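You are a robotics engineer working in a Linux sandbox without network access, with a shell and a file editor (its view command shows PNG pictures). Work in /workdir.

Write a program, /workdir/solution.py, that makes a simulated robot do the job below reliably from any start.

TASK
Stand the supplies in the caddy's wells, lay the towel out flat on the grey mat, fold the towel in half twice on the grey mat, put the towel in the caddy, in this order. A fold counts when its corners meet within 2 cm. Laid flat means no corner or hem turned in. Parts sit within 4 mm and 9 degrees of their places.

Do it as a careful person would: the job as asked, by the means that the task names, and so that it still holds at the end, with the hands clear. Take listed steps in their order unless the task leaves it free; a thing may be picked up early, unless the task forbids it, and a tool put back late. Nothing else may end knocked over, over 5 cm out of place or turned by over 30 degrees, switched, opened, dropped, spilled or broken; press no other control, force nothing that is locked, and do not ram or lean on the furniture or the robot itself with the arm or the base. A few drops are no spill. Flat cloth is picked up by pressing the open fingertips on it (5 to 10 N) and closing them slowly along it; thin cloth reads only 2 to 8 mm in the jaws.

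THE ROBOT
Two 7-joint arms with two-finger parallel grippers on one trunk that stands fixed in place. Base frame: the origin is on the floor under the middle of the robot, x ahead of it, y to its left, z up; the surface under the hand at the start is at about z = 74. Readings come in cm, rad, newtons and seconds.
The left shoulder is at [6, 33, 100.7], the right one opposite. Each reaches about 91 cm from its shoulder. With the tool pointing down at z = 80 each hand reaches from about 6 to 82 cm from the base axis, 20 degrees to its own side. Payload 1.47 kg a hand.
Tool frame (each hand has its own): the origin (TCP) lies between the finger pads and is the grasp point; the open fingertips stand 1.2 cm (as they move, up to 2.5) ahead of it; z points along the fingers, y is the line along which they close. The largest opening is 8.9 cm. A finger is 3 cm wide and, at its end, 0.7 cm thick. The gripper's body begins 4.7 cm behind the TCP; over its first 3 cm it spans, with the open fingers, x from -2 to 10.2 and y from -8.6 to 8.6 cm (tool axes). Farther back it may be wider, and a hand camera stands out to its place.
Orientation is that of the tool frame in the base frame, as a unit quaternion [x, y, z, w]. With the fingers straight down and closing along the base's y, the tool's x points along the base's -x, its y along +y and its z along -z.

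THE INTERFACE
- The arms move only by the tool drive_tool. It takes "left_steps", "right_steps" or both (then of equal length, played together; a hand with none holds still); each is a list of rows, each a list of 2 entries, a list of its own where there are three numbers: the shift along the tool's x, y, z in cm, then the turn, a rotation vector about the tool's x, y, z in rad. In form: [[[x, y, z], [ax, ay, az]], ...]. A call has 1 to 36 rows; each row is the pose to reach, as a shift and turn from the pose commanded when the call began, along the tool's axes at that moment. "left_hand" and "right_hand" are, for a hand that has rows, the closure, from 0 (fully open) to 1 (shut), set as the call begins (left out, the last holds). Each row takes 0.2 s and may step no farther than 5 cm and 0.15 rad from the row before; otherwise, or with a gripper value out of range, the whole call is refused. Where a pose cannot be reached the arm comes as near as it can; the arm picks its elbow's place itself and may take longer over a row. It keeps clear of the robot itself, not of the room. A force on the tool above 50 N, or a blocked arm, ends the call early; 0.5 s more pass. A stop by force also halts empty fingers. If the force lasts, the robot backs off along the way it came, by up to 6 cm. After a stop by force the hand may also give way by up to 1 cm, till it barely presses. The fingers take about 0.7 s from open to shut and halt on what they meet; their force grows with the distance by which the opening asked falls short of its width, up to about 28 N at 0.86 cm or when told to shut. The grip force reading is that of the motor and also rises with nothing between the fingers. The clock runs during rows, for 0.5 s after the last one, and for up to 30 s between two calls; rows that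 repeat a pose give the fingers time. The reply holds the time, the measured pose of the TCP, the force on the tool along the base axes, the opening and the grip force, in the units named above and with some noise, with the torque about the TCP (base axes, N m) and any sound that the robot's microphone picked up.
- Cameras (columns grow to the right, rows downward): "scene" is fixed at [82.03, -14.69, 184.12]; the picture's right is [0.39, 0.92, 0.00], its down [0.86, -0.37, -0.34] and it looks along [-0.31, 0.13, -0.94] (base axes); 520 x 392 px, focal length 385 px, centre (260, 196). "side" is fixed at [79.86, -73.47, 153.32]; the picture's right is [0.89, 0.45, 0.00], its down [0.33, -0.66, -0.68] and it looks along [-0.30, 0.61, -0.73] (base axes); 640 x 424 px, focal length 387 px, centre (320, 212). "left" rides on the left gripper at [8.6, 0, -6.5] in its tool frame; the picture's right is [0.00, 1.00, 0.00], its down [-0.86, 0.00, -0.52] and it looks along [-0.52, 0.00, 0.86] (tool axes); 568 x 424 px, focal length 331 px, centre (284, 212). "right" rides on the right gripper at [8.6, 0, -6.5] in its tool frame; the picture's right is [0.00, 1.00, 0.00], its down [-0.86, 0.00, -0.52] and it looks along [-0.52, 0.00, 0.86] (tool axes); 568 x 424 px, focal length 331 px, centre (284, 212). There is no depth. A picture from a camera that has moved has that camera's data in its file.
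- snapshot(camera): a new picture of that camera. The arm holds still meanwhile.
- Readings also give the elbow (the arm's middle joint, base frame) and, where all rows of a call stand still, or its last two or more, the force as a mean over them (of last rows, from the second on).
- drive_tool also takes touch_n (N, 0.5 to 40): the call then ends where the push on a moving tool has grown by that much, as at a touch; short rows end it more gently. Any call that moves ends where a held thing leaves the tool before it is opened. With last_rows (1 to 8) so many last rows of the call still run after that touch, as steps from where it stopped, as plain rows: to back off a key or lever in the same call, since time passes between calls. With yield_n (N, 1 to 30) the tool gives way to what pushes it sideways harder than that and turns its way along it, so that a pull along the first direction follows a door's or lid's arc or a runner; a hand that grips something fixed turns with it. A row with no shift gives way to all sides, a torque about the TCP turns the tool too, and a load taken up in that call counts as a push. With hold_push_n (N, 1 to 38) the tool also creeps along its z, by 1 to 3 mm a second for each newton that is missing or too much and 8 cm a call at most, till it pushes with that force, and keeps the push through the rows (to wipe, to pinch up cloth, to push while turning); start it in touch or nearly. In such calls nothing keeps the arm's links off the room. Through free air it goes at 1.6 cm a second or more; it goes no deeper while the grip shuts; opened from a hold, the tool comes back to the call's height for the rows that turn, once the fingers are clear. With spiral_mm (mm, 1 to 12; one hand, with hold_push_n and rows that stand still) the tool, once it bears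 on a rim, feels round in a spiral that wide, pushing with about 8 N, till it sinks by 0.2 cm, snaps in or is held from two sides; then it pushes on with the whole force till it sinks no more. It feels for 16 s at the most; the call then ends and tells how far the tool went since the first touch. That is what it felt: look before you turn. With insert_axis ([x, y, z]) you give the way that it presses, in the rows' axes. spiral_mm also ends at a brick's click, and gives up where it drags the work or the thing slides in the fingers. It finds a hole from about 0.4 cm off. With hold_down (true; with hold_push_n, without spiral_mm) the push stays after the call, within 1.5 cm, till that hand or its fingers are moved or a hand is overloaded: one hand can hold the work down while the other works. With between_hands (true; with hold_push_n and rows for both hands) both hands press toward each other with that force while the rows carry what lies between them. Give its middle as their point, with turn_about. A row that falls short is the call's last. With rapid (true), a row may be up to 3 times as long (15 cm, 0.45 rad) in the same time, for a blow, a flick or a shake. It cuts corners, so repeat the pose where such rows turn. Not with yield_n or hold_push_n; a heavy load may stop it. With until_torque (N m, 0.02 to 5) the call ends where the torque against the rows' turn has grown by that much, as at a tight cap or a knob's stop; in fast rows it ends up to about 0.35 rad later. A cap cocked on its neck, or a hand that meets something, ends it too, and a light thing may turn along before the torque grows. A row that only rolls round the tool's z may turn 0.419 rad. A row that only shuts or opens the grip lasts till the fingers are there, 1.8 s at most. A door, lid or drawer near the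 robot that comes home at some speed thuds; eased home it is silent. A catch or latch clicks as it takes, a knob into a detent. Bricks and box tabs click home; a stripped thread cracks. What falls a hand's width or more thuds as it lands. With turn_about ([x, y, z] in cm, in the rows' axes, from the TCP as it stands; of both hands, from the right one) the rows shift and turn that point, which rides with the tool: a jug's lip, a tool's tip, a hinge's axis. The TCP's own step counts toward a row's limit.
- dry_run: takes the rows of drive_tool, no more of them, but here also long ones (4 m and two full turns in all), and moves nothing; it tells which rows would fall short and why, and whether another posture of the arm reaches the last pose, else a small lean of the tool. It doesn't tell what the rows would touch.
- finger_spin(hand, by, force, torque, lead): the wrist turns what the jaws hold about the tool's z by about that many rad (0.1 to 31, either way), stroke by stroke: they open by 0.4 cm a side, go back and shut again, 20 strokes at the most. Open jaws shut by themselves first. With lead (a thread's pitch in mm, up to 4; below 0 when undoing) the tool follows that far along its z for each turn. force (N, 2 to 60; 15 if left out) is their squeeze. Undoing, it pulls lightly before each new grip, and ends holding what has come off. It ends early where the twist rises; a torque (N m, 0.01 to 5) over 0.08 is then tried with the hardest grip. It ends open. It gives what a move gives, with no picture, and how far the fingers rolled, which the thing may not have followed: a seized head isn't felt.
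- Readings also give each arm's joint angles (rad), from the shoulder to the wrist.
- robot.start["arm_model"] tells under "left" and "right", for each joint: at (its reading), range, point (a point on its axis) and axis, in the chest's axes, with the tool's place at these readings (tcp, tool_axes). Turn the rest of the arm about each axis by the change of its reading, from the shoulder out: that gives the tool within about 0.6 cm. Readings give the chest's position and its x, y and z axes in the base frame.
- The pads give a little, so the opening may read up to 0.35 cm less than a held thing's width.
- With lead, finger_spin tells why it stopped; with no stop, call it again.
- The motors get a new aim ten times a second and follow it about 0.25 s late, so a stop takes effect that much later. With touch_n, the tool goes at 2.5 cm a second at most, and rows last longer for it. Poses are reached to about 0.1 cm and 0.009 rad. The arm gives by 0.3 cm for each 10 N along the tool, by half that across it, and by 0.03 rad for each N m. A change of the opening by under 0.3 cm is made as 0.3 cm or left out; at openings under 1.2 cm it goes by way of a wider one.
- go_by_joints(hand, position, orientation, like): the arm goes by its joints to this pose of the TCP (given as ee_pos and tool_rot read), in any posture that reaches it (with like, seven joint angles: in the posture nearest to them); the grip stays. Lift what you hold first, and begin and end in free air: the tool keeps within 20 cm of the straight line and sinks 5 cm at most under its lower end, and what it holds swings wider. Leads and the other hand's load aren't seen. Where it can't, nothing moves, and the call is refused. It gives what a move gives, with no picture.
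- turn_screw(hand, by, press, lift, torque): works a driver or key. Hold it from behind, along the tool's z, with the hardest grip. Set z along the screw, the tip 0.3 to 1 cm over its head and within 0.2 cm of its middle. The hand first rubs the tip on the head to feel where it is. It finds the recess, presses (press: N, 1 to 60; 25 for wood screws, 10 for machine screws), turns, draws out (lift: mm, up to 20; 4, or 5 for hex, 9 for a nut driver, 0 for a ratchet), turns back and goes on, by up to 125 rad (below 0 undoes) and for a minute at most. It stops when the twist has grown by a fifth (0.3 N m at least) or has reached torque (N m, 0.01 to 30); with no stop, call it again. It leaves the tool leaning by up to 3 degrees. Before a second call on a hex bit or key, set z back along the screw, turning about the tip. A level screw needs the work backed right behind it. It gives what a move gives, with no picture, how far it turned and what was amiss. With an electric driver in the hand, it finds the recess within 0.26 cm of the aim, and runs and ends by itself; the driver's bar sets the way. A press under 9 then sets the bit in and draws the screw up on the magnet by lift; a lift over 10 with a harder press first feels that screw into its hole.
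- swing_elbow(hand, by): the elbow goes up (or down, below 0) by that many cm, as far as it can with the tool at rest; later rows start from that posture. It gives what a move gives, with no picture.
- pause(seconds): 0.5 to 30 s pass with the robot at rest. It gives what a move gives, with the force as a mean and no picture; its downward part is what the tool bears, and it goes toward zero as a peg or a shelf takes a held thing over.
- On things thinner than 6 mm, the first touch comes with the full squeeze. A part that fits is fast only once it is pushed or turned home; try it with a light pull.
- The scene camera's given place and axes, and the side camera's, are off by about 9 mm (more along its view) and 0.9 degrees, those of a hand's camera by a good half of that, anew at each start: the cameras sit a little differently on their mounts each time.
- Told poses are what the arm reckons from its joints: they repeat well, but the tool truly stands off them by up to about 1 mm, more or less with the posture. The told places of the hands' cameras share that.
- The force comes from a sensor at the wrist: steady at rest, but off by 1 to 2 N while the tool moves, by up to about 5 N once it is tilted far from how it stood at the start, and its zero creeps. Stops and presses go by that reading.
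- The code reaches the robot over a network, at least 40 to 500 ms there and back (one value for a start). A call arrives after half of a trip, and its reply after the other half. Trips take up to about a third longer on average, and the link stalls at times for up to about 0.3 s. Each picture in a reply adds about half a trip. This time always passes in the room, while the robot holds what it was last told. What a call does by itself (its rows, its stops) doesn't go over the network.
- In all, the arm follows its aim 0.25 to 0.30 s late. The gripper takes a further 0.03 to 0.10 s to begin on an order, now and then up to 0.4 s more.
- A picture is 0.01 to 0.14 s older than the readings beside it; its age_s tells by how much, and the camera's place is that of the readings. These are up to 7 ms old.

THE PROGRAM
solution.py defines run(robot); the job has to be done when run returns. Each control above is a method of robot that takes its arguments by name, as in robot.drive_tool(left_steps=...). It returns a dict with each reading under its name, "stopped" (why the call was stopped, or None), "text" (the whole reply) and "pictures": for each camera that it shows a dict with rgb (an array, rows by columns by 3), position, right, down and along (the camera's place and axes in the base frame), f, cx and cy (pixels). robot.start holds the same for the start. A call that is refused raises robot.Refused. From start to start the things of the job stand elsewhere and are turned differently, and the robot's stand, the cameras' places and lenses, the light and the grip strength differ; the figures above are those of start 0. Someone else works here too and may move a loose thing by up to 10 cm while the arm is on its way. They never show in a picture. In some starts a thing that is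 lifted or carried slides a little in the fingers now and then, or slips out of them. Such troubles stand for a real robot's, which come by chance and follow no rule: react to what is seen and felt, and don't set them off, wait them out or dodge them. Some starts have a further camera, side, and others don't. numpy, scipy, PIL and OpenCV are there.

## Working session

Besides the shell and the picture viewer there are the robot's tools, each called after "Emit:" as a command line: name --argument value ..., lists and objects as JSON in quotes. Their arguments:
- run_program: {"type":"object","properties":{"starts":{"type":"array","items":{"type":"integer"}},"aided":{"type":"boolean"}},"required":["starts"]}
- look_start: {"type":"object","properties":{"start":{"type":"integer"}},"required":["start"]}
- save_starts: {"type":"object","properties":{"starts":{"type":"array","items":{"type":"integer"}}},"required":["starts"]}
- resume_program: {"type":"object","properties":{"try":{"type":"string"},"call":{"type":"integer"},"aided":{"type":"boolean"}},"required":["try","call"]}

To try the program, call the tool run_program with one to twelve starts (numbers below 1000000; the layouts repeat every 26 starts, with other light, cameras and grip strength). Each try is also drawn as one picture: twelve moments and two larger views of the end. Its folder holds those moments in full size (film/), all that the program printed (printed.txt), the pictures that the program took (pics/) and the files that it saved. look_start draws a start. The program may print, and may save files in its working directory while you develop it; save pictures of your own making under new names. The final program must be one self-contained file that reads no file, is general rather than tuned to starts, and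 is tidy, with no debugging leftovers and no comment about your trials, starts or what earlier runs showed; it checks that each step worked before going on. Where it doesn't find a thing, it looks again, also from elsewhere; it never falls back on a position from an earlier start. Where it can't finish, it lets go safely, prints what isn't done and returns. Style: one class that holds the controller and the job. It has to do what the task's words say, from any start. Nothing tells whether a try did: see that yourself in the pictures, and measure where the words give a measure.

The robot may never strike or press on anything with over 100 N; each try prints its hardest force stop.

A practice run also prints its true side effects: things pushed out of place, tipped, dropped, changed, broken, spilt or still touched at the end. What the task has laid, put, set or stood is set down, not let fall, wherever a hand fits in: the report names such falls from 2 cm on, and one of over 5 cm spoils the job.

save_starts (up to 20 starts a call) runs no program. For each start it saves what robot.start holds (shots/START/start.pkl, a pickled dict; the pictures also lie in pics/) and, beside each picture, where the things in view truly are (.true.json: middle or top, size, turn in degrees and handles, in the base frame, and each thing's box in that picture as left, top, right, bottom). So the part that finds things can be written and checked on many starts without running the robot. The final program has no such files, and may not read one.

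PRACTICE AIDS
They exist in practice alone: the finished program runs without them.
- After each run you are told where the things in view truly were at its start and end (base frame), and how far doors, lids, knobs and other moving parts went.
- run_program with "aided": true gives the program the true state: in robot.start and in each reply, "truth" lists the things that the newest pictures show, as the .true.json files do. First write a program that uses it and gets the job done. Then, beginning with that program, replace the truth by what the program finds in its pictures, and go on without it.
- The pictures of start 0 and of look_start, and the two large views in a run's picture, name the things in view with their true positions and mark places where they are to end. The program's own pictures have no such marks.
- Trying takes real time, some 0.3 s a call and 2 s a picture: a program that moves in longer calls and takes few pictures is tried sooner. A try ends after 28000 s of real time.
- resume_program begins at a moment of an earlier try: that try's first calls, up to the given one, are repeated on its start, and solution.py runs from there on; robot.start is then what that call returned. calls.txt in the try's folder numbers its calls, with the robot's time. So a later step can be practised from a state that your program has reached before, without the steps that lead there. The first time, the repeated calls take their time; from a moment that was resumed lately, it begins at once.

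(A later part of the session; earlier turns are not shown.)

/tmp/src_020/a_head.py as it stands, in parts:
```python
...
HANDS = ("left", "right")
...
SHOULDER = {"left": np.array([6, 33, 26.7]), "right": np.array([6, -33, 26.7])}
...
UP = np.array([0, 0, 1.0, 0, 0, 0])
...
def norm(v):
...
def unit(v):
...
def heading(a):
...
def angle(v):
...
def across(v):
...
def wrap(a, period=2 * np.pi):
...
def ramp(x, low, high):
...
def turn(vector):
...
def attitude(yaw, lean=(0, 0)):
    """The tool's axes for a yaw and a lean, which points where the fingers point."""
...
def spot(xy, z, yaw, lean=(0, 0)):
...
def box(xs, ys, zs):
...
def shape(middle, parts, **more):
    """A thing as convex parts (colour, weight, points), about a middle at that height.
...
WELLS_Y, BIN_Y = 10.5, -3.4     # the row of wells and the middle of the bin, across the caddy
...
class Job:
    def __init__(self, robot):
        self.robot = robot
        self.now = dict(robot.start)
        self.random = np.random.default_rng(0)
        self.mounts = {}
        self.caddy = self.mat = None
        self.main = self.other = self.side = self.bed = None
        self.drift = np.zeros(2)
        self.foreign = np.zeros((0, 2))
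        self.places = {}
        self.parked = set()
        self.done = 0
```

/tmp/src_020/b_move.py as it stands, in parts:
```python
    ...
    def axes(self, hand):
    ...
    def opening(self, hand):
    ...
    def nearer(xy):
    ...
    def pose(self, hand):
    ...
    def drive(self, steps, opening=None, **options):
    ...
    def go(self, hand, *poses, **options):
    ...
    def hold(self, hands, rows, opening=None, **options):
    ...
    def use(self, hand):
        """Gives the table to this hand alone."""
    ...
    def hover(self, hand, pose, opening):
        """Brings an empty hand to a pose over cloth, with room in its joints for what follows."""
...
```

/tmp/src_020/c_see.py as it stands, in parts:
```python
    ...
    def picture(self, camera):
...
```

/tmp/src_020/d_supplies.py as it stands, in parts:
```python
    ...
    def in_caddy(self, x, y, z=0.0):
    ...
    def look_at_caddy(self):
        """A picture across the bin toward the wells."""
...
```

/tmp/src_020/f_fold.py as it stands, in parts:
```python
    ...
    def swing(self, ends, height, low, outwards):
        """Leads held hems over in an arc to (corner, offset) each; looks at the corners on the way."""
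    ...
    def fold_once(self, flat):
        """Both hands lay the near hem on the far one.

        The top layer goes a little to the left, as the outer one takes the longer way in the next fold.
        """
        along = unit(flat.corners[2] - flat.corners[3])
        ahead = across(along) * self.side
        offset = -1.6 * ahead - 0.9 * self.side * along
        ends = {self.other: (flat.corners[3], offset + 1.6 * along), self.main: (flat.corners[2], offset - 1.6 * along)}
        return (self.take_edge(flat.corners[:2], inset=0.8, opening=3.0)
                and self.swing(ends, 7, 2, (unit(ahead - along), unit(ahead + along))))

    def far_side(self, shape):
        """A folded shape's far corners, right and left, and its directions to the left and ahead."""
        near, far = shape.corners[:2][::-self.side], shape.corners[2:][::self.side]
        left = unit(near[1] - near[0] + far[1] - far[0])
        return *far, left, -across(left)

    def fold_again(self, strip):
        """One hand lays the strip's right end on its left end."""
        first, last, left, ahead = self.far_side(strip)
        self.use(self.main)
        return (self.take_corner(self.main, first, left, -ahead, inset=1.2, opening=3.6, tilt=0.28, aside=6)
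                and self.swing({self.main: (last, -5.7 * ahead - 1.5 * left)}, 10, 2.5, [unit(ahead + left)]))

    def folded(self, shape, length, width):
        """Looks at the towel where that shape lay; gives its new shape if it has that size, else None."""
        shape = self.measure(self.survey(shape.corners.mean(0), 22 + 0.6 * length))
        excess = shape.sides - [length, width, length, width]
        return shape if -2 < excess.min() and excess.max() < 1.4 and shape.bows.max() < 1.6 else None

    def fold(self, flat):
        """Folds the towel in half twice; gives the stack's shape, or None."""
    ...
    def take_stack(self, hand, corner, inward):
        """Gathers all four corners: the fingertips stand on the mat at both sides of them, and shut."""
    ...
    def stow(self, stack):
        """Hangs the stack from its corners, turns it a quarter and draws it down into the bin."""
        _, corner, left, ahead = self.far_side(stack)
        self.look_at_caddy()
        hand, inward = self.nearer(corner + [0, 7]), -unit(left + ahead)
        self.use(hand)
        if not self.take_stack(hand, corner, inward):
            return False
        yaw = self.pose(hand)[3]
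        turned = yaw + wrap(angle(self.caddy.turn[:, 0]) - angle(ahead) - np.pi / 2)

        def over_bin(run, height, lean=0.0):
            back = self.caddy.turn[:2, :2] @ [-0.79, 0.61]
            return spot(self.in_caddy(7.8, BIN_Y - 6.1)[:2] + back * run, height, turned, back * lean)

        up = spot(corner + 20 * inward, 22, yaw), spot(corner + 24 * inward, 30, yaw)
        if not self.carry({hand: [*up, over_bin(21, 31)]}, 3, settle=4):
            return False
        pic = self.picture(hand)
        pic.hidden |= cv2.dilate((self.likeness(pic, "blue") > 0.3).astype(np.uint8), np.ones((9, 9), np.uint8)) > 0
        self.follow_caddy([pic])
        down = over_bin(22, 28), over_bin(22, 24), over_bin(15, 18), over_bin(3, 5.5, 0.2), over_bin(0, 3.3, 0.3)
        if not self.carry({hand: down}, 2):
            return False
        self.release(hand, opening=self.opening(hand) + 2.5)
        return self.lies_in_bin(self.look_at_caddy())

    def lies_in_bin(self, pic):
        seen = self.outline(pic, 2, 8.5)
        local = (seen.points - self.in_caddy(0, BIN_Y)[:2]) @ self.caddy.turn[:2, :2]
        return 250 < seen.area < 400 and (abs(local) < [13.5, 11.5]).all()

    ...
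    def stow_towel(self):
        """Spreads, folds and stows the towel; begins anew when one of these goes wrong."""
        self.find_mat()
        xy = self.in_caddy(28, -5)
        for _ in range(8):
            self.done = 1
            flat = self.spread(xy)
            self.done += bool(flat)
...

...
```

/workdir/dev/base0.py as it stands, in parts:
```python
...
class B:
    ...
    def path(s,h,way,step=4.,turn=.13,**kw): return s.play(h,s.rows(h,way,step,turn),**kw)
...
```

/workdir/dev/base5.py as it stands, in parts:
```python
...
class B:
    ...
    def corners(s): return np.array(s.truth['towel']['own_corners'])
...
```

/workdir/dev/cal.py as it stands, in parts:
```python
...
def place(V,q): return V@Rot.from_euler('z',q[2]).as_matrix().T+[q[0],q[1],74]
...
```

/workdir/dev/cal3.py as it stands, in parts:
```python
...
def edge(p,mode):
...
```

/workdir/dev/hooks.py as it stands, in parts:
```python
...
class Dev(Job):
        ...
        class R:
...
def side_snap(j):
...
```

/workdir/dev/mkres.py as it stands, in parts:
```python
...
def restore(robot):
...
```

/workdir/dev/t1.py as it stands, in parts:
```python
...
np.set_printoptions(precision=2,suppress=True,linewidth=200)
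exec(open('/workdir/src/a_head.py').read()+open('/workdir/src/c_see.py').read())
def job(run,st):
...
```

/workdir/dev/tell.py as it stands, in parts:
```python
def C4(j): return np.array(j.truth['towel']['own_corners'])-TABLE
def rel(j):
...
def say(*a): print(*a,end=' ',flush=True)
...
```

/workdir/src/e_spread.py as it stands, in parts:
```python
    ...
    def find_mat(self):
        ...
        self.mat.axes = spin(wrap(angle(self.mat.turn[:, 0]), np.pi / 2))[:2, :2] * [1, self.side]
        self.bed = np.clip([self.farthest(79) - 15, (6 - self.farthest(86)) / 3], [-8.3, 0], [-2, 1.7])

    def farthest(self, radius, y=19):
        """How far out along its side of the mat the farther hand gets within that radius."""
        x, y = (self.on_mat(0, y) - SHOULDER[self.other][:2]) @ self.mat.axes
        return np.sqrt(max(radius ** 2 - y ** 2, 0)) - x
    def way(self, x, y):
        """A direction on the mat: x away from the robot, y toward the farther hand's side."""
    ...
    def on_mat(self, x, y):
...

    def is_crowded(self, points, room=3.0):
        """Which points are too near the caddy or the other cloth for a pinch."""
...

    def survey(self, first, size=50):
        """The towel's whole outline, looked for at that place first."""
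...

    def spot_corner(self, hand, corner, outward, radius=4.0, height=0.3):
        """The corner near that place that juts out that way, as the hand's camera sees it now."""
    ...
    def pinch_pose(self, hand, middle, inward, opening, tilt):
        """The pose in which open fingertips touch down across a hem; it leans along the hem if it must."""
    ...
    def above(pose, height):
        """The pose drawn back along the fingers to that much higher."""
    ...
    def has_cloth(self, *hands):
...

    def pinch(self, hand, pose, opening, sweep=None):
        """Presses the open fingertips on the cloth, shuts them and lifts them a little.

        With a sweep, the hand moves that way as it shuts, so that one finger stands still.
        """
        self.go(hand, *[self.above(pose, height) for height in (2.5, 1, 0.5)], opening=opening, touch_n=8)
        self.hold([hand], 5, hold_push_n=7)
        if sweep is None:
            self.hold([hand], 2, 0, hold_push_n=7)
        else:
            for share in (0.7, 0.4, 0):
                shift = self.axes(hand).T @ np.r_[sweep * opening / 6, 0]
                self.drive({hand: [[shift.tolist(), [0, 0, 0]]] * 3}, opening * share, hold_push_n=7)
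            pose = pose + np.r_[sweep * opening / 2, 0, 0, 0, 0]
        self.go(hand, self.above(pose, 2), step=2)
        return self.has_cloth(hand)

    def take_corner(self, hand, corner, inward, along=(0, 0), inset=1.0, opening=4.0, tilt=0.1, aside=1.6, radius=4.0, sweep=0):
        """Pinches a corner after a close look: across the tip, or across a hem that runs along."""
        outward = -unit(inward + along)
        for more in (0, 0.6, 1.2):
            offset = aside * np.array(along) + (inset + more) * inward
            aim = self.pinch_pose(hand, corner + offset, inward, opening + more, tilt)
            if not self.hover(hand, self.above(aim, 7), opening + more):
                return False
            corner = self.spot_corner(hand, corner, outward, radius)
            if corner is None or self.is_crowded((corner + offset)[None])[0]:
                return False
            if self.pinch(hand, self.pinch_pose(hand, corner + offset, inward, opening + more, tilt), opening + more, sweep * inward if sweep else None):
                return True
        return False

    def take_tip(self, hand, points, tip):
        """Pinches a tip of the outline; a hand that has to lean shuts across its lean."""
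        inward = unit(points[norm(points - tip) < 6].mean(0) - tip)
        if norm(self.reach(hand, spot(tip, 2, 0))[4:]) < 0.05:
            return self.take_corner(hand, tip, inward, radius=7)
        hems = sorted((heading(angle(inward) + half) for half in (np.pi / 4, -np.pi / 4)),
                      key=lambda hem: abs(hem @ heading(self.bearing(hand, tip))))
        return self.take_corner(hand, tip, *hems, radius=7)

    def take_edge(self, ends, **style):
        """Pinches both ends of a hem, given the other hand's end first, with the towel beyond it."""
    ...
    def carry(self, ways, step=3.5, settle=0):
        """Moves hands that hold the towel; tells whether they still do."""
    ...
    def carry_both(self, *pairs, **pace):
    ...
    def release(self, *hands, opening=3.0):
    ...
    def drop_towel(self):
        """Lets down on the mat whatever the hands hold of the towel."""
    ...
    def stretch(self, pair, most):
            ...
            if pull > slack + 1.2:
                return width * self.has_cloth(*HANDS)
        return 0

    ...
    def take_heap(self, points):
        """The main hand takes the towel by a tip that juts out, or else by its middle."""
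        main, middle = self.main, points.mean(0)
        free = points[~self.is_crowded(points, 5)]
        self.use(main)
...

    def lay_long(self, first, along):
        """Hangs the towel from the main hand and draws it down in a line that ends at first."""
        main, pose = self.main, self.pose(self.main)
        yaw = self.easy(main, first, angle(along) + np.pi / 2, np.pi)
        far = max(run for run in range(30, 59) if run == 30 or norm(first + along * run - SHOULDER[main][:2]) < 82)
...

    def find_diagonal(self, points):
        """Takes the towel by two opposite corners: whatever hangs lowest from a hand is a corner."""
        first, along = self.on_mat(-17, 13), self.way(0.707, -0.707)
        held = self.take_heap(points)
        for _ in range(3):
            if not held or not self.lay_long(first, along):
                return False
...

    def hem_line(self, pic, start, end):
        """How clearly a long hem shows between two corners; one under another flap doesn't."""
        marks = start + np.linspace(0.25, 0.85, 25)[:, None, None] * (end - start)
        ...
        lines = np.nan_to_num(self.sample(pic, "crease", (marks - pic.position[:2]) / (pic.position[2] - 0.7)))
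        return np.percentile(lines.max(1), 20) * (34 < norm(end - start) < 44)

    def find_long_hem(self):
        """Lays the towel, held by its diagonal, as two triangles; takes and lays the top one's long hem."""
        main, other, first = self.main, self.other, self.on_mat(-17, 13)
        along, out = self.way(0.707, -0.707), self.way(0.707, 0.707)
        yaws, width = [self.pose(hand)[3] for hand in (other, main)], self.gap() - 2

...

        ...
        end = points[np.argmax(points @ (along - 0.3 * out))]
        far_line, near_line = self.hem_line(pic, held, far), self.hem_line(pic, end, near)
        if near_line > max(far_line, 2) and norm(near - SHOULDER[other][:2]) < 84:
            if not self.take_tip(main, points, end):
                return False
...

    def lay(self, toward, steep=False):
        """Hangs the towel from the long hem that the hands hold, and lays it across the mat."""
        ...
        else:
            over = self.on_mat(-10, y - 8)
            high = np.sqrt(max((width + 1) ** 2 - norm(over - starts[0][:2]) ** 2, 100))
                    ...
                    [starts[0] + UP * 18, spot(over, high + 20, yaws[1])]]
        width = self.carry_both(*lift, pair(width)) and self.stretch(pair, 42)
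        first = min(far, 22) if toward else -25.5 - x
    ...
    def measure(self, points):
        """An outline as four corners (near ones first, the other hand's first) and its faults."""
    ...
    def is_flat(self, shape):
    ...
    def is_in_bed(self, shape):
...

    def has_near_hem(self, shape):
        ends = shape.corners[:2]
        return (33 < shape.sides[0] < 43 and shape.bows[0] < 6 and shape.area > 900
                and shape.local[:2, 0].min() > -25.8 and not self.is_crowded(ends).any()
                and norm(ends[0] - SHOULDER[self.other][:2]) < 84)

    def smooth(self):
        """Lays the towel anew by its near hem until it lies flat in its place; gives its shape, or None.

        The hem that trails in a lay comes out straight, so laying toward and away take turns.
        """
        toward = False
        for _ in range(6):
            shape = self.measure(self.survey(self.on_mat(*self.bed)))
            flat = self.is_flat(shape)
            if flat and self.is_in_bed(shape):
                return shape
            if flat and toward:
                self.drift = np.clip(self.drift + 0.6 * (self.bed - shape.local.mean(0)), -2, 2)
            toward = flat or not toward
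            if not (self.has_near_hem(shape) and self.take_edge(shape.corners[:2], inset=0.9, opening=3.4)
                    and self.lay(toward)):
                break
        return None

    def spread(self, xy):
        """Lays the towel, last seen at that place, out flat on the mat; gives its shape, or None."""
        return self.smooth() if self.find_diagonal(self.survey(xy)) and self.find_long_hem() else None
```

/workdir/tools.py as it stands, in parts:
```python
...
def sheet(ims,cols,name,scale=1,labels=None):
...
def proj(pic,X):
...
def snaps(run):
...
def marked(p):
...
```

```bash
cd /workdir && cat > dev/res_f2.py <<'E'
def variant():
    import fcntl,json
    with open('/workdir/dev/queue.txt','r+') as f:
        fcntl.flock(f,fcntl.LOCK_EX); L=f.read().splitlines(); f.seek(0); f.truncate(); f.write('\n'.join(L[1:])+'\n')
    print(L[0],'at',time.strftime('%M:%S')); return eval('dict('+L[0]+')')
def stow(self, stack, hang=-.6, end=0., low=1.0, opens=(3,4.5,6), pos=(7.0,-5.3), **k):
    _, corner, left, ahead = self.far_side(stack)
    hand, inward = self.nearer(corner + [0, 7]), -unit(left + ahead)
    self.use(hand)
    if not self.take_stack(hand, corner, inward):
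        return False
    yaw = self.pose(hand)[3]
    turned = yaw + wrap(angle(self.caddy.turn[:, 0]) - angle(ahead) - np.pi / 2)
    def over_bin(run, height, lean=0.0):
        back = self.caddy.turn[:2, :2] @ [-0.79, 0.61]
        return spot(self.in_caddy(pos[0], BIN_Y + pos[1])[:2] + back * run, height, turned, back * lean)
    up = spot(corner + 20 * inward, 22, yaw, inward*hang), spot(corner + 24 * inward, 30, yaw, inward*hang)
    if not self.carry({hand: [*up, over_bin(21, 31, hang)]}, 3, settle=4): return False
    side_snap(self)
    down = over_bin(22, 28, hang), over_bin(22, 24, hang), over_bin(15, 18, hang), over_bin(3, low+2.5, (hang+end)/2), over_bin(0, low, end)
    if not self.carry({hand: down}, 2): return False
    self.picture(hand); say('held',rel(self),np.round(self.now[hand+'_ft_force'],1))
    for o in opens[:-1]: self.hold([hand],2,o)
    self.release(hand, opening=opens[-1])
    return self.lies_in_bin(self.look_at_caddy())
def run(robot):
    v=variant(); g=v.get
    j=restore(robot); strip=j.measure(j.survey(j.on_mat(5,0),46))
    C=C4(j); far=np.argsort(-C[:,1]); L,R=far[:2],far[2:]
    L=L[np.argsort(C[L,2])]; R=R[np.argsort(-C[R,2])]; j.order=[*L,*R]
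    first,last,left,ahead=j.far_side(strip)
    ok=j.take_corner(j.main,first,left,-ahead,inset=g('inset',1.0),opening=g('op',3.6),tilt=g('tilt',.15),aside=6,sweep=g('sweep',1))
    j.picture(j.main); say(ok,j.opening(j.main))
    j.swing({j.main:(last,-g('ax',5.3)*ahead-g('short',3.0)*left)},10,2.5,[unit(ahead+left)])
    stack=j.folded(strip,20.3,16)
    if stack and 'hang' in v: stow(j,stack,**v)
    print(round(time.time()-j.t0))
E
cat > dev/queue.txt <<'E'
sweep=1.5,short=3.8,hang=-.6
sweep=1.0,op=3.0,inset=.8,short=2.6,hang=0
sweep=1.5,op=3.0,inset=.8,short=3.2,hang=-.6,low=2.5,opens=(4,)
E
python3 dev/mkres.py 020_start23 res_f2
```

```text
(no output)
```

Emit:
resume_program --try "020_start23" --call 251 --aided true

```text
start 23: the program ran to its end; ended at 588 s after 41 calls; force stops 0; side effects: none; picture: runs/022_start23/film.png
truly, at the start (base frame, cm): receiver battery middle [59.0, 27.3, 76.8], turned 50.0 degrees; shaft oiler middle [32.4, 28.6, 78.1], turned -119.0 degrees; spares case middle [64.8, 36.2, 76.3], turned 104.0 degrees; grease pot middle [71.7, 21.0, 76.3], turned -38.0 degrees; cell tester middle [49.4, 31.0, 77.2], turned 136.0 degrees; towel middle [70.1, 3.5, 76.3], its own corners [[71.5, 11.1, 74.3], [63.5, 4.0, 74.3], [64.6, -9.9, 74.6], [76.4, 11.8, 76.8]], 23% lying open; grey mat top [54.0, -29.2, 74.0], turned 90.0 degrees; caddy top [44.5, 5.4, 74.4], turned 90.0 degrees; pond caddy middle [44.5, 8.8, 75.5], turned -90.0 degrees; spinner nut middle [38.5, 66.0, 75.2], turned -90.0 degrees; knurled nut middle [38.5, 60.0, 74.9], turned -90.0 degrees; chipped propeller middle [38.5, 53.0, 75.3], turned -90.0 degrees; propeller nozzle middle [41.5, 79.0, 75.8], turned -90.0 degrees; knurled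 nut middle [38.5, 46.0, 74.9], turned -90.0 degrees
truly, at the end (base frame, cm): receiver battery middle [34.7, 19.3, 77.2], turned 90.0 degrees; shaft oiler middle [39.8, 19.3, 78.5], turned -149.0 degrees; spares case middle [44.7, 19.3, 76.7], turned 90.0 degrees; grease pot middle [49.7, 19.3, 76.7], turned -38.0 degrees; cell tester middle [54.6, 19.2, 77.6], turned 91.0 degrees; towel middle [43.6, 6.3, 76.3], its own corners [[52.4, -1.3, 76.2], [52.3, -0.6, 77.3], [52.2, -0.9, 74.7], [52.2, -1.0, 75.5]], 21% lying open; grey mat top [54.0, -29.2, 74.0], turned 90.0 degrees; caddy top [44.6, 5.4, 74.4], turned 90.0 degrees; pond caddy middle [44.6, 8.8, 75.5], turned -90.0 degrees
sweep=1.5,short=3.8,hang=-.6 at 09:59
True 0.64 | f2 -0.8,1.0 -0.1,0.1 -0.6,-0.5 z2.2 R1.5 ok left0 o0.76 G held -0.2,0.0 -0.5,0.4 -0.9,0.6 z4.9 R1.1 [-0.3  0.  -0.3] 
 bin False 0.0,-0.1 0.2,-0.4 0.1,0.3 z3.3 R0.7 a238 [-12.3  -8. ] [7.9 8.9] t=588
 259
```

Emit:
resume_program --try "020_start23" --call 251 --aided true

```text
start 23: the program ran to its end; ended at 587 s after 41 calls; force stops 0; side effects: none; picture: runs/023_start23/film.png
truly, at the start (base frame, cm): receiver battery middle [59.0, 27.3, 76.8], turned 50.0 degrees; shaft oiler middle [32.4, 28.6, 78.1], turned -119.0 degrees; spares case middle [64.8, 36.2, 76.3], turned 104.0 degrees; grease pot middle [71.7, 21.0, 76.3], turned -38.0 degrees; cell tester middle [49.4, 31.0, 77.2], turned 136.0 degrees; towel middle [70.1, 3.5, 76.3], its own corners [[71.5, 11.1, 74.3], [63.5, 4.0, 74.3], [64.6, -9.9, 74.6], [76.4, 11.8, 76.8]], 23% lying open; grey mat top [54.0, -29.2, 74.0], turned 90.0 degrees; caddy top [44.5, 5.4, 74.4], turned 90.0 degrees; pond caddy middle [44.5, 8.8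, 75.5], turned -90.0 degrees; spinner nut middle [38.5, 66.0, 75.2], turned -90.0 degrees; knurled nut middle [38.5, 60.0, 74.9], turned -90.0 degrees; chipped propeller middle [38.5, 53.0, 75.3], turned -90.0 degrees; propeller nozzle middle [41.5, 79.0, 75.8], turned -90.0 degrees; knurled nut middle [38.5, 46.0, 74.9], turned -90.0 degrees
truly, at the end (base frame, cm): receiver battery middle [34.7, 19.3, 77.2], turned 90.0 degrees; shaft oiler middle [39.8, 19.3, 78.5], turned -149.0 degrees; spares case middle [44.7, 19.3, 76.7], turned 90.0 degrees; grease pot middle [49.8, 19.3, 76.7], turned -38.0 degrees; cell tester middle [54.6, 19.2, 77.6], turned 91.0 degrees; towel middle [43.5, 6.7, 76.3], its own corners [[52.6, -0.9, 76.2], [52.3, -0.7, 76.8], [51.7, -0.6, 74.7], [52.0, -0.7, 75.4]], 22% lying open; grey mat top [54.0, -29.2, 74.0], turned 90.0 degrees; caddy top [44.6, 5.4, 74.4], turned 90.0 degrees; pond caddy middle [44.6, 8.8, 75.5], turned -90.0 degrees
sweep=1.0,op=3.0,inset=.8,short=2.6,hang=0 at 15:23
True 0.59 | f2 -0.7,1.0 -0.1,0.8 -0.5,0.0 z2.2 R1.2 ok left0 o0.87 G held -0.2,-0.1 0.1,0.0 -0.5,0.1 z4.1 R0.6 [-0.5  0.3  0.2] 
 bin False 0.3,-0.1 0.9,-0.3 0.6,-0.1 z2.8 R0.9 a248 [-12.3  -7.8] [7.9 9.2] t=587
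 249
```

Emit:
resume_program --try "020_start23" --call 251 --aided true

```text
start 23: the program ran to its end; ended at 585 s after 39 calls; force stops 0; side effects: none; picture: runs/024_start23/film.png
truly, at the start (base frame, cm): receiver battery middle [59.0, 27.3, 76.8], turned 50.0 degrees; shaft oiler middle [32.4, 28.6, 78.1], turned -119.0 degrees; spares case middle [64.8, 36.2, 76.3], turned 104.0 degrees; grease pot middle [71.7, 21.0, 76.3], turned -38.0 degrees; cell tester middle [49.4, 31.0, 77.2], turned 136.0 degrees; towel middle [70.1, 3.5, 76.3], its own corners [[71.5, 11.1, 74.3], [63.5, 4.0, 74.3], [64.6, -9.9, 74.6], [76.4, 11.8, 76.8]], 23% lying open; grey mat top [54.0, -29.2, 74.0], turned 90.0 degrees; caddy top [44.5, 5.4, 74.4], turned 90.0 degrees; pond caddy middle [44.5, 8.8, 75.5], turned -90.0 degrees; spinner nut middle [38.5, 66.0, 75.2], turned -90.0 degrees; knurled nut middle [38.5, 60.0, 74.9], turned -90.0 degrees; chipped propeller middle [38.5, 53.0, 75.3], turned -90.0 degrees; propeller nozzle middle [41.5, 79.0, 75.8], turned -90.0 degrees; knurled nut middle [38.5, 46.0, 74.9], turned -90.0 degrees
truly, at the end (base frame, cm): receiver battery middle [34.7, 19.3, 77.2], turned 90.0 degrees; shaft oiler middle [39.8, 19.3, 78.5], turned -149.0 degrees; spares case middle [44.7, 19.3, 76.7], turned 90.0 degrees; grease pot middle [49.8, 19.3, 76.7], turned -38.0 degrees; cell tester middle [54.6, 19.2, 77.6], turned 91.0 degrees; towel middle [43.4, 6.4, 76.3], its own corners [[51.8, -1.8, 75.9], [51.8, -1.3, 76.8], [50.2, -2.4, 74.7], [51.1, -1.9, 75.3]], 22% lying open; grey mat top [54.0, -29.2, 74.0], turned 90.0 degrees; caddy top [44.6, 5.4, 74.4], turned 90.0 degrees; pond caddy middle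 [44.6, 8.8, 75.5], turned -90.0 degrees
sweep=1.5,op=3.0,inset=.8,short=3.2,hang=-.6,low=2.5,opens=(4,) at 20:32
True 0.59 | f2 -0.8,1.0 0.0,0.3 -0.4,-0.5 z2.2 R1.6 ok left0 o0.76 G held 0.1,-0.2 0.2,-0.3 -0.7,0.5 z6.3 R1.2 [ 0.  -0.1 -0.6] 
 bin False 0.9,0.5 1.6,0.6 1.6,1.1 z2.8 R1.9 a248 [-11.9  -8.1] [7.3 9. ] t=585
 202
```

```bash
ls /workdir/runs | tail -3
```

```text
022_start23
023_start23
024_start23
```

```bash
cd /workdir && python3 - <<'E'
from tools import *
ims=[];lab=[]
for r in ('022','023'):
    S=snaps(f'{r}_start23'); print([(i,p['tag']) for i,p in enumerate(S)])
    for i in (3,5,-3,-1):
        im=marked(S[i]); ims.append(im[:,20:588] if im.shape[1]==640 else im); lab.append(f'{r}/{i}')
sheet(ims,4,'v/a.png',.65,lab)
E
```

```text
[(0, 'run/restore'), (1, 'run/survey'), (2, 'take_corner/spot_corner'), (3, '<module>/run'), (4, 'swing/spot_corner'), (5, 'folded/survey'), (6, 'stow/take_stack'), (7, 'take_stack/shows_cloth'), (8, 'stow/side_snap'), (9, 'run/stow'), (10, 'stow/look_at_caddy')]
[(0, 'run/restore'), (1, 'run/survey'), (2, 'take_corner/spot_corner'), (3, '<module>/run'), (4, 'swing/spot_corner'), (5, 'folded/survey'), (6, 'stow/take_stack'), (7, 'take_stack/shows_cloth'), (8, 'stow/side_snap'), (9, 'run/stow'), (10, 'stow/look_at_caddy')]
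```

View /workdir/v/a.png

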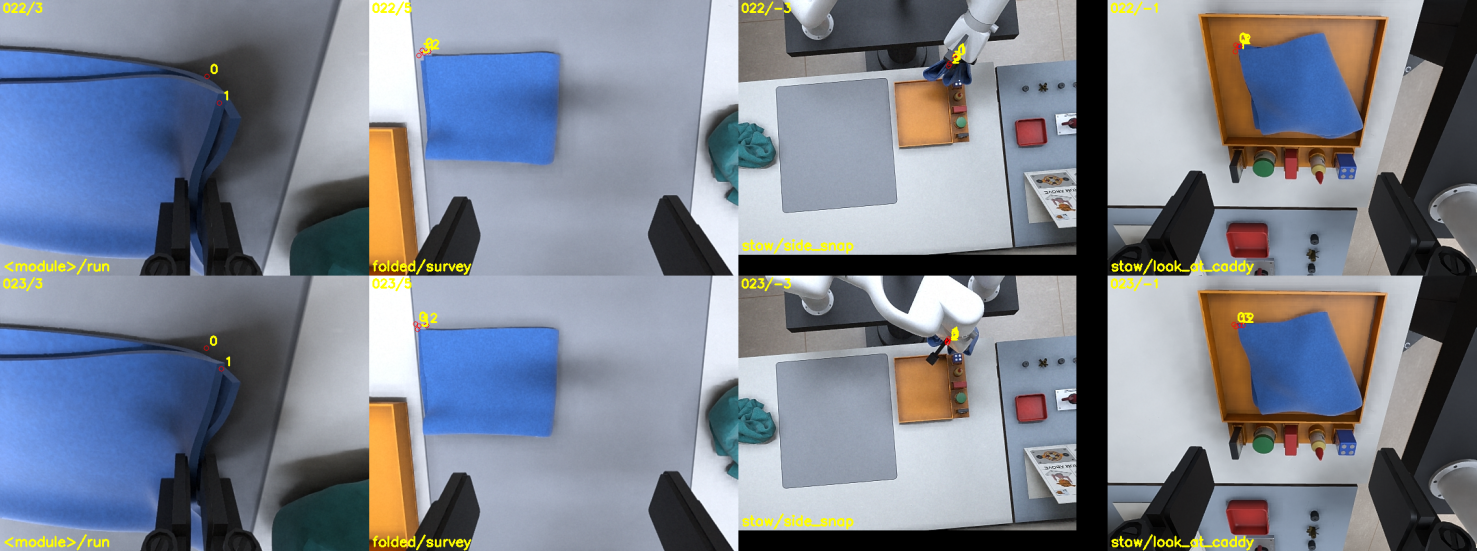

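```bash
cd /workdir && for s in 10 4 20 25 3; do echo == $s; grep -E "find_long_hem wall|hem_line" runs/020_start$s/log.txt | sed 's/  */ /g; s/wall=[0-9]*//; s/spread.find_long_hem//' | paste - - - - - | sed 's/hem_line//g; s/pic//g' | cut -c1-220; done; python3 sh2.py 020 20:find_long_hem 25:find_long_hem 3:find_long_hem 23:find_long_hem 9:find_long_hem 12:find_long_hem 1:find_long_hem 17:find_long_hem .42 6
```

```text
== 10
 SNAP 47 right   [ 12. -23.5 1.1 16.3 0.5 3.5 -21.5 8.8 1.5 4. 11.8 0.4] 0.53	 >  [ 29.78 -13.31] [ 66.28 -21.4 ]	 < 6.7705398	 >  [ 60.93 -47.87] [ 52.49 -12.28]	 < 1.3581257
 SNAP 55 right   [-19.4 10.5 3.3 6.3 2.1 0.7 15.8 -24. 1.3 13.4 3.7 0.3] 0.44	 >  [ 29.73 -13.47] [ 62.64 -19.66]	 < 0.0	 >  [ 64.87 -48.44] [ 57.63 -18.33]	 < 0.0
 SNAP 61 right   [-19.5 10.8 2.6 5.2 1.4 0.8 13.8 -24.1 2.3 12.1 1.2 0.3] 0.43	 >  [ 29.61 -13.31] [ 62.31 -22.1 ]	 < 0.0	 >  [ 62.73 -49.26] [ 57.01 -19.15]	 < 0.0
 SNAP 67 right   [-19.3 10.7 2.3 5.5 -0.5 0.8 15. -24.1 1.6 12.9 2.3 0.3] 0.47	 >  [ 29.84 -13.38] [ 62.99 -20.68]	 < 0.0	 >  [ 63.9 -49.04] [ 57.64 -17.88]	 < 0.0
 SNAP 74 right   [-19.5 10.8 2. 7.5 3.2 0.8 14.8 -25.7 0.4 16.6 5. 0.3] 0.51	 >  [ 29.61 -13.24] [ 65.54 -19.28]	 < 3.6268659	 >  [ 63.76 -49.66] [ 65.24 -19.09]	 < 0.0
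== 4
 SNAP 54 right   [ 11.2 -22.9 1.4 13.5 7.7 0.6 -18. 11.5 1.8 -1.8 5.7 0.3] 0.49	 >  [ 29.76 -33.05] [ 62.31 -36.78]	 < 0.0	 >  [ 59.81 -67.55] [ 62.2 -36.63]	 < 0.0
 SNAP 77 right   [-18.6 11.4 3.8 8.7 11.4 0.9 15.5 -24.9 1.3 16. 3.8 1.2] 0.54	 >  [ 30.58 -32.41] [ 64.95 -40.58]	 < 5.710171	 >  [ 64.18 -69.66] [ 57.47 -32.92]	 < 1.6613239
== 20
 SNAP 73 right   [ 14.5 -23.4 1. 10.7 1.5 0.3 -19.3 13.2 1.9 7.5 9.7 0.6] 0.48	 >  [ 30.32 -42.9 ] [ 61.51 -51.89]	 < 0.0	 >  [ 63.46 -78. ] [ 55.98 -44.38]	 < 1.1470442
== 25
 SNAP 76 right   [ 14.7 -23.3 2. 13.6 5.9 1.3 -19.9 13.7 0.3 10.5 14.7 0.4] 0.57	 >  [ 34.51 -48.09] [ 67.84 -53.18]	 < 0.0	 >  [ 69.02 -83.18] [ 64.2 -44.26]	 < 9.958564
 SNAP 95 right   [ 9.4 -27.6 1.3 12.3 0.4 1.2 -19.6 14.8 0.6 11.2 11. 0.3] 0.59	 >  [ 34.64 -47.98] [ 65.31 -48.15]	 < 0.0	 >  [ 63.38 -87.42] [ 65. -47.87]	 < 9.369285
 SNAP 101 right   [ 15.5 -23.1 2.3 14.7 5.6 1.2 -19.4 14.3 1.7 10.9 15. 1. ] 0.58	 >  [ 34.93 -48.12] [ 68.96 -53.65]	 < 1.4155397	 >  [ 69.83 -83.13] [ 64.65 -43.77]	 < 8.381085
== 3
 SNAP 80 right   [ 12.9 -21. 0.8 15.9 7.8 0.7 -16.6 15.2 2.4 0. 14.8 0.5] 0.57	 >  [ 29.34 -13.22] [ 64.16 -16.44]	 < 1.3351085	 >  [ 61.1 -44.88] [48.03 -8.79]	 < 1.4291278
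 SNAP 88 right   [ 7.7 10.4 0.4 -19.2 10.6 2.6 18. 6.3 0.6 14.5 -24.6 1.2] 0.56	 >  [ 29.33 -13.32] [ 66.38 -17.86]	 < 3.8976595	 >  [ 62.78 -48.52] [ 55.79 -13.43]	 < 1.5196685
 SNAP 106 right   [-20.3 10.3 1.6 9.1 10. 0.8 15.4 -25.1 1.2 18.6 5.3 0.3] 0.55	 >  [ 29.19 -12.96] [ 66.96 -18.93]	 < 3.7978926	 >  [ 63.51 -49.49] [ 57.3 -13.82]	 < 1.9596344
```

View /workdir/v/a.png

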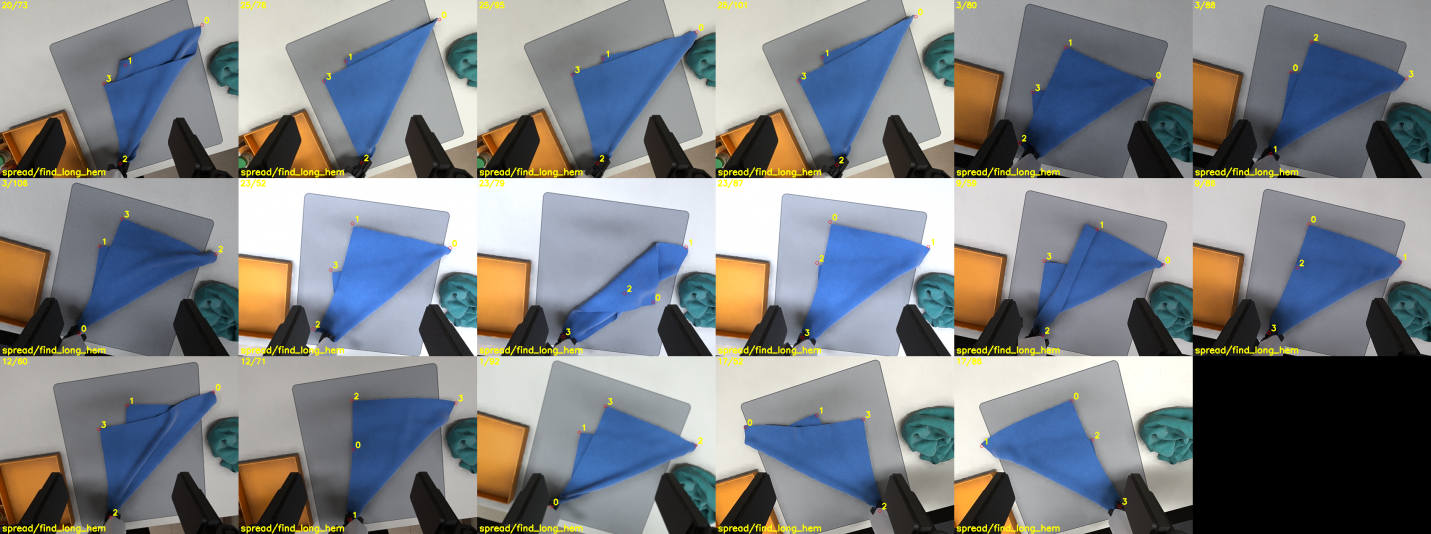

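```bash
cd /workdir && python3 - <<'E'
def sub(s,a,b):
    assert s.count(a)==1,(s.count(a),a); return s.replace(a,b)
def between(s,a,b,new):
    i=s.index(a); j=s.index(b,i) if b else len(s); return s[:i]+new+s[j:]
p='src/e_spread.py'; s=open(p).read()
s=sub(s,'''        self.bed = np.clip([self.farthest(79) - 15, (6 - self.farthest(86)) / 3], [-8.3, 0], [-2, 1.7])
''','''        self.bed = np.clip([self.farthest(79) - 15, (6 - self.farthest(86)) / 3], [-8.3, 0], [-2, 1.7])
        aside = ramp(abs(self.mat.place[1]), 28, 44)    # there one arm has to keep from under the other
        self.line = Record(first=self.on_mat(min(8 * aside - 17, self.farthest(81, 17)), 13 + 4 * aside),
                           along=self.way(*heading(-0.79 - 0.14 * aside)), out=self.way(*heading(0.78 - 0.14 * aside)))
''')
s=between(s,'    def is_crowded(','    def survey(','''    def room(self, points):
        """How far these places are from the caddy and from other cloth."""
        outside = abs((points - self.caddy.place[:2]) @ self.caddy.turn[:2, :2]) - [12.5, 13.75]
        return np.minimum(norm(np.maximum(outside, 0)), norm(points[:, None] - self.foreign).min(1, initial=99))

    def is_free(self, pose, opening):
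        """Whether open fingers in that pose keep off the caddy and other cloth."""
        fingers = np.vstack([box((-1.5, 0, 1.5), np.linspace(-1, 1, 7) * (opening / 2 + thick), (z,))
                             for thick, z in ((0.8, 0), (2.1, -2.8))])
        return self.room((pose[:3] + fingers @ attitude(pose[3], pose[4:]).T)[:, :2]).min() > 0.7

''')
s=between(s,'    def pinch(','    def take_tip(','''    def pinch(self, hand, pose, opening, sweep=None):
        """Presses the open fingertips on the cloth, shuts them and lifts them a little.

        With a sweep, the hand follows the outer finger inward, which scoops up all layers of an edge.
        """
        self.go(hand, *[self.above(pose, height) for height in (2.5, 1, 0.5)], opening=opening, touch_n=8)
        self.hold([hand], 5, hold_push_n=7)
        if sweep is None:
            self.hold([hand], 2, 0, hold_push_n=7)
        else:
            shift = np.r_[0.2 * opening * sweep, 0]
            for share in (0.7, 0.4, 0):
                row = [(shift @ self.axes(hand)).tolist(), [0, 0, 0]]
                self.drive({hand: [row] * 3}, opening * share, hold_push_n=7)
            pose = pose + np.r_[3 * shift, 0, 0, 0]
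        self.go(hand, self.above(pose, 2), step=2)
        return self.has_cloth(hand)

    def aim(self, hand, corner, offset, inward, along, opening, tilt):
        """A pinch at that offset from a corner, or as little farther in as leaves the fingers free."""
        for extra in np.arange(0, 7, 0.5):
            for bite in (offset + extra * along, offset + extra * unit(inward + along)):
                pose = self.pinch_pose(hand, corner + bite, inward, opening, tilt)
                if self.is_free(pose, opening):
                    self.bites[hand] = bite
                    return pose
        return None

    def take_corner(self, hand, corner, inward, along=np.zeros(2), inset=1.0, opening=4.0, tilt=0.1,
                    aside=1.6, radius=4.0, sweep=False):
        """Pinches a corner after a close look: across the tip, or across a hem that runs along."""
        for more in (0, 0.6, 1.2):
            style = aside * along + (inset + more) * inward, inward, along, opening + more, tilt
            pose = self.aim(hand, corner, *style)
            if pose is None or not self.hover(hand, self.above(pose, 7), opening + more):
                return False
            corner = self.spot_corner(hand, corner, -unit(inward + along), radius)
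            pose = None if corner is None else self.aim(hand, corner, *style)
            if pose is None:
                return False
            if self.pinch(hand, pose, opening + more, inward if sweep else None):
                return True
        return False

''')
s=sub(s,"                return width * self.has_cloth(*HANDS)\n","                return (width - 0.7 * ramp(pull - slack, 2, 4)) * self.has_cloth(*HANDS)\n")
s=sub(s,"free = points[~self.is_crowded(points, 5)]","free = points[self.room(points) > 2]")
s=sub(s,'''    def lay_long(self, first, along):
        """Hangs the towel from the main hand and draws it down in a line that ends at first."""
        main, pose = self.main, self.pose(self.main)
''','''    def lay_long(self):
        """Hangs the towel from the main hand and draws it down in a line across the mat."""
        main, pose, first, along = self.main, self.pose(self.main), self.line.first, self.line.along
''')
s=sub(s,'''        first, along = self.on_mat(-17, 13), self.way(0.707, -0.707)
        held = self.take_heap(points)
''','''        first, along = self.line.first, self.line.along
        held = self.take_heap(points)
''')
s=sub(s,"self.lay_long(first, along):","self.lay_long():")
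s=sub(s,'''"""How clearly a long hem shows between two corners; one under another flap doesn't."""''','''"""How clearly a hem shows between two corners; one under another flap doesn't."""''')
s=sub(s,"return np.percentile(lines.max(1), 20) * (34 < norm(end - start) < 44)","return np.percentile(lines.max(1), 20)")
s=sub(s,'''        main, other, first = self.main, self.other, self.on_mat(-17, 13)
        along, out = self.way(0.707, -0.707), self.way(0.707, 0.707)
''','''        main, other, first, along, out = self.main, self.other, self.line.first, self.line.along, self.line.out
''')
s=between(s,"        far_line, near_line = self.hem_line","            if not self.take_tip(main, points, end):",'''        far_line = self.hem_line(pic, held, far) * (max(30, norm(far - end) - 2) < norm(far - held) < 44)
        near_line = self.hem_line(pic, end, near) * (max(33, norm(near - held) + 3) < norm(near - end) < 44)
        if near_line > max(far_line, 2 * (far_line > 0)) and norm(near - SHOULDER[other][:2]) < 85:
''')
s=between(s,"            over = self.on_mat(-10, y - 8)","        width = self.carry_both(*lift",'''            over, slack = self.on_mat(-10, y - 8), starts[1] + 0.08 * (starts[0] - starts[1])
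            high = np.sqrt(max(width ** 2 - norm(over - starts[0][:2]) ** 2, 100))
            lift = [[starts[0], spot(slack, 8, yaws[1])], [starts[0], spot(over, high + 2, yaws[1])],
                    [starts[0] + UP * 18, spot(over, high + 20, yaws[1])]]
''')
s=between(s,"    def has_near_hem(",None,'''    def has_near_hem(self, shape):
        return (33 < shape.sides[0] < 43 and shape.bows[0] < 6 and shape.area > 900
                and shape.local[:2, 0].min() > -25.8 and norm(shape.corners[0] - SHOULDER[self.other][:2]) < 84)

    def spread(self, xy):
        """Works on the towel, last seen at that place, until it lies flat in its place; gives its shape.

        The hem that trails in a lay comes out straight, so laying toward and away take turns.
        """
        toward, lays = False, 0
        while self.rounds > 0:
            self.rounds -= 1
            points, xy = self.survey(xy), self.on_mat(*self.bed)
            shape = self.measure(points)
            flat = self.is_flat(shape)
            if flat and self.is_in_bed(shape):
                return shape
            if flat and toward:
                self.drift = np.clip(self.drift + 0.6 * (self.bed - shape.local.mean(0)), -2, 2)
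            if lays < 6 and self.has_near_hem(shape):
                toward = flat or not toward
                held = self.take_edge(shape.corners[:2], inset=0.9, opening=3.4)
                laid, lays = held and self.lay(toward), lays + (1 if held else 4)
            else:
                toward, lays = False, 0
                laid = self.find_diagonal(points) and self.find_long_hem()
            if not laid:
                self.drop_towel()
        raise RuntimeError("the towel did not come right")
''')
open(p,'w').write(s)

p='src/f_fold.py'; s=open(p).read()
s=between(s,"        along = unit(flat.corners[2] - flat.corners[3])","    def far_side(",'''        if not self.take_edge(flat.corners[:2], inset=0.8, opening=3.0):
            return False
        along = unit(flat.corners[2] - flat.corners[3])
        ahead, ends = across(along) * self.side, {}
        for hand, corner in ((self.other, flat.corners[3]), (self.main, flat.corners[2])):
            bite, tab = self.bites[hand], 0.45 if hand == "left" else 0.9
            ends[hand] = corner, (bite @ along - 0.7 * self.side) * along - (bite @ ahead + tab) * ahead
        return self.swing(ends, 7, 2, (unit(ahead - along), unit(ahead + along)))

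''')
s=between(s,"        return (self.take_corner(self.main, first, left, -ahead","    def folded(",'''        if not self.take_corner(self.main, first, left, -ahead, inset=0.8, opening=3.2, tilt=0.15, aside=6, sweep=True):
            return False
        bite = self.bites[self.main]
        offset = (bite @ ahead + 0.6) * ahead - (1.6 * bite @ left + 1.6) * left
        return self.swing({self.main: (last, offset)}, 10, 2.5, [unit(ahead + left)])

''')
s=sub(s,'''        def over_bin(run, height, lean=0.0):
            back = self.caddy.turn[:2, :2] @ [-0.79, 0.61]
            return spot(self.in_caddy(7.8, BIN_Y - 6.1)[:2] + back * run, height, turned, back * lean)
''','''        def over_bin(run, height):
            return spot(self.in_caddy(8.3 - 0.79 * run, BIN_Y - 6 + 0.61 * run), height, turned)
''')
s=sub(s,"over_bin(21, 31)]","over_bin(20, 31)]")
s=between(s,"        down = over_bin(22, 28)","        return self.lies_in_bin",'''        down = over_bin(20, 28), over_bin(20, 24), over_bin(14, 18), over_bin(3, 3.5), over_bin(0, 1)
        if not self.carry({hand: down}, 2):
            return False
        for opening in (2.5, 3.7):
            self.hold([hand], 2, opening)
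        self.release(hand, opening=4.8)
''')
s=sub(s,"250 < seen.area < 400","200 < seen.area < 400")
s=between(s,"        for _ in range(8):\n            self.done = 1","    def run(",'''        while True:
            self.done = 1
            flat = self.spread(xy)
            self.done = 2
            stack = self.fold(flat)
            self.done += bool(stack)
            if stack and self.stow(stack):
                return
            self.drop_towel()
            xy = self.on_mat(*self.bed)

''')
open(p,'w').write(s)
p='src/a_head.py'; s=open(p).read()
s=sub(s,"self.main = self.other = self.side = self.bed = None","self.main = self.other = self.side = self.bed = self.line = None")
s=sub(s,"        self.places = {}\n","        self.places = {}\n        self.bites = {}\n        self.rounds = 30\n")
open(p,'w').write(s)
E
cat dev/sup_stats.py; python3 - <<'E'
import sys; sys.path.insert(0,'/workdir')
from tools import *
S=snaps('020_start3'); print([(i,p['tag'].split('/')[-1]) for i,p in enumerate(S[:40])])
print(S[12]['truth']['spares case'])
E
```

```text
import re,sys,glob
run=sys.argv[1]
for f in sorted(glob.glob(f'runs/{run}_start*/log.txt')):
    L=open(f).read().split('\n'); out=[]; sc=[]
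    for l in L:
        t=l.strip()
        if t.startswith('>stand_supply'): out.append('|'+t.split()[1][:4])
        if t.startswith(('>pick','>put','>looks','>hunt')): sc=[]; sp=0
        if t.startswith('<fit'): sc.append(re.search(r'score=(\S+)}',t).group(1).lstrip('0'))
        if 'spiral_mm' in t: sp+=1
        if t.startswith('<pick None'): out.append('pickfail('+','.join(sc)+')')
        if t.startswith('<put'): out.append(('put' if 'True' in t else 'PUTFAIL')+'s'*sp)
        if t.startswith('<looks'): out.append(('ok' if 'True' in t[:20] else 'UNSEATED')+sc[-1])
        if t.startswith('<hunt'): out.append('H'+(t.split()[-1] if 'TRUE' in t else ''))
    print(f.split('/')[1][4:],*out)
[(0, 'prepare'), (1, 'prepare'), (2, 'prepare'), (3, 'prepare'), (4, 'prepare'), (5, 'prepare'), (6, 'search'), (7, 'search'), (8, 'search'), (9, 'list_supplies'), (10, 'list_supplies'), (11, 'list_supplies'), (12, 'pick'), (13, 'pick'), (14, 'bring'), (15, 'bring'), (16, 'bring'), (17, 'bring'), (18, 'hunt'), (19, 'examine'), (20, 'examine'), (21, 'examine'), (22, 'pick'), (23, 'pick'), (24, 'bring'), (25, 'bring'), (26, 'hunt'), (27, 'examine'), (28, 'examine'), (29, 'examine'), (30, 'pick'), (31, 'pick'), (32, 'bring'), (33, 'bring'), (34, 'hunt'), (35, 'examine'), (36, 'examine'), (37, 'examine'), (38, 'pick'), (39, 'pick')]
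{'name': 'spares case', 'centre': [60.2, 26.7, 76.3], 'size': [5.0, 2.2, 4.6], 'yaw': 13.0, 'tilt': 0, 'foot_top_z': [74.0, 78.6]}
```

```bash
cd /workdir && python3 - <<'E'
from tools import *
S=snaps('020_start3'); ims=[];lab=[]
for i in (14,15,16,17):
    ims.append(S[i]['pic']['rgb'][60:360,134:434]); t=S[i]['truth']['spares case']; lab.append(i); print(i,t['centre'],t['tilt'],S[i]['read']['left_ee_pos'],S[i]['read']['right_ee_pos'])
for i in (12,19,20,21,27,28,29,35):
    t=S[i]['truth']['spares case']; u=proj(S[i]['pic'],t['centre']).astype(int); print(i,t)
    ims.append(cv2.resize(S[i]['pic']['rgb'][max(u[1]-60,0):u[1]+60,max(u[0]-60,0):u[0]+60],(300,300),interpolation=cv2.INTER_CUBIC)); lab.append(i)
sheet(ims,4,'v/a.png',1,lab)
E
```

```text
14 [39.5, 24.1, 85.4] 10 [39.47, 24.06, 89.26] [25.0, -56.99, 112.46]
15 [39.4, 24.5, 79.8] 11 [39.42, 24.38, 83.62] [25.0, -56.99, 112.46]
16 [39.5, 10.5, 85.4] 11 [39.52, 10.41, 89.23] [24.99, -57.0, 112.46]
17 [39.5, 10.6, 79.7] 11 [39.54, 10.48, 83.52] [25.0, -56.99, 112.46]
12 {'name': 'spares case', 'centre': [60.2, 26.7, 76.3], 'size': [5.0, 2.2, 4.6], 'yaw': 13.0, 'tilt': 0, 'foot_top_z': [74.0, 78.6]}
19 {'name': 'spares case', 'centre': [39.6, 10.1, 76.7], 'size': [5.0, 2.2, 4.6], 'yaw': -89.0, 'tilt': 0, 'foot_top_z': [74.4, 79.0]}
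20 {'name': 'spares case', 'centre': [39.6, 10.1, 76.7], 'size': [5.0, 2.2, 4.6], 'yaw': -89.0, 'tilt': 0, 'foot_top_z': [74.4, 79.0]}
21 {'name': 'spares case', 'centre': [39.6, 10.1, 76.7], 'size': [5.0, 2.2, 4.6], 'yaw': -89.0, 'tilt': 0, 'foot_top_z': [74.4, 79.0]}
27 {'name': 'spares case', 'centre': [39.6, 9.1, 76.9], 'size': [5.0, 2.2, 4.6], 'yaw': 92.0, 'tilt': 90, 'foot_top_z': [74.4, 79.4]}
28 {'name': 'spares case', 'centre': [39.6, 9.1, 76.9], 'size': [5.0, 2.2, 4.6], 'yaw': 92.0, 'tilt': 90, 'foot_top_z': [74.4, 79.4]}
29 {'name': 'spares case', 'centre': [39.6, 9.1, 76.9], 'size': [5.0, 2.2, 4.6], 'yaw': 92.0, 'tilt': 90, 'foot_top_z': [74.4, 79.4]}
35 {'name': 'spares case', 'centre': [39.7, 8.8, 76.7], 'size': [5.0, 2.2, 4.6], 'yaw': 91.0, 'tilt': 180, 'foot_top_z': [74.4, 79.0]}
```

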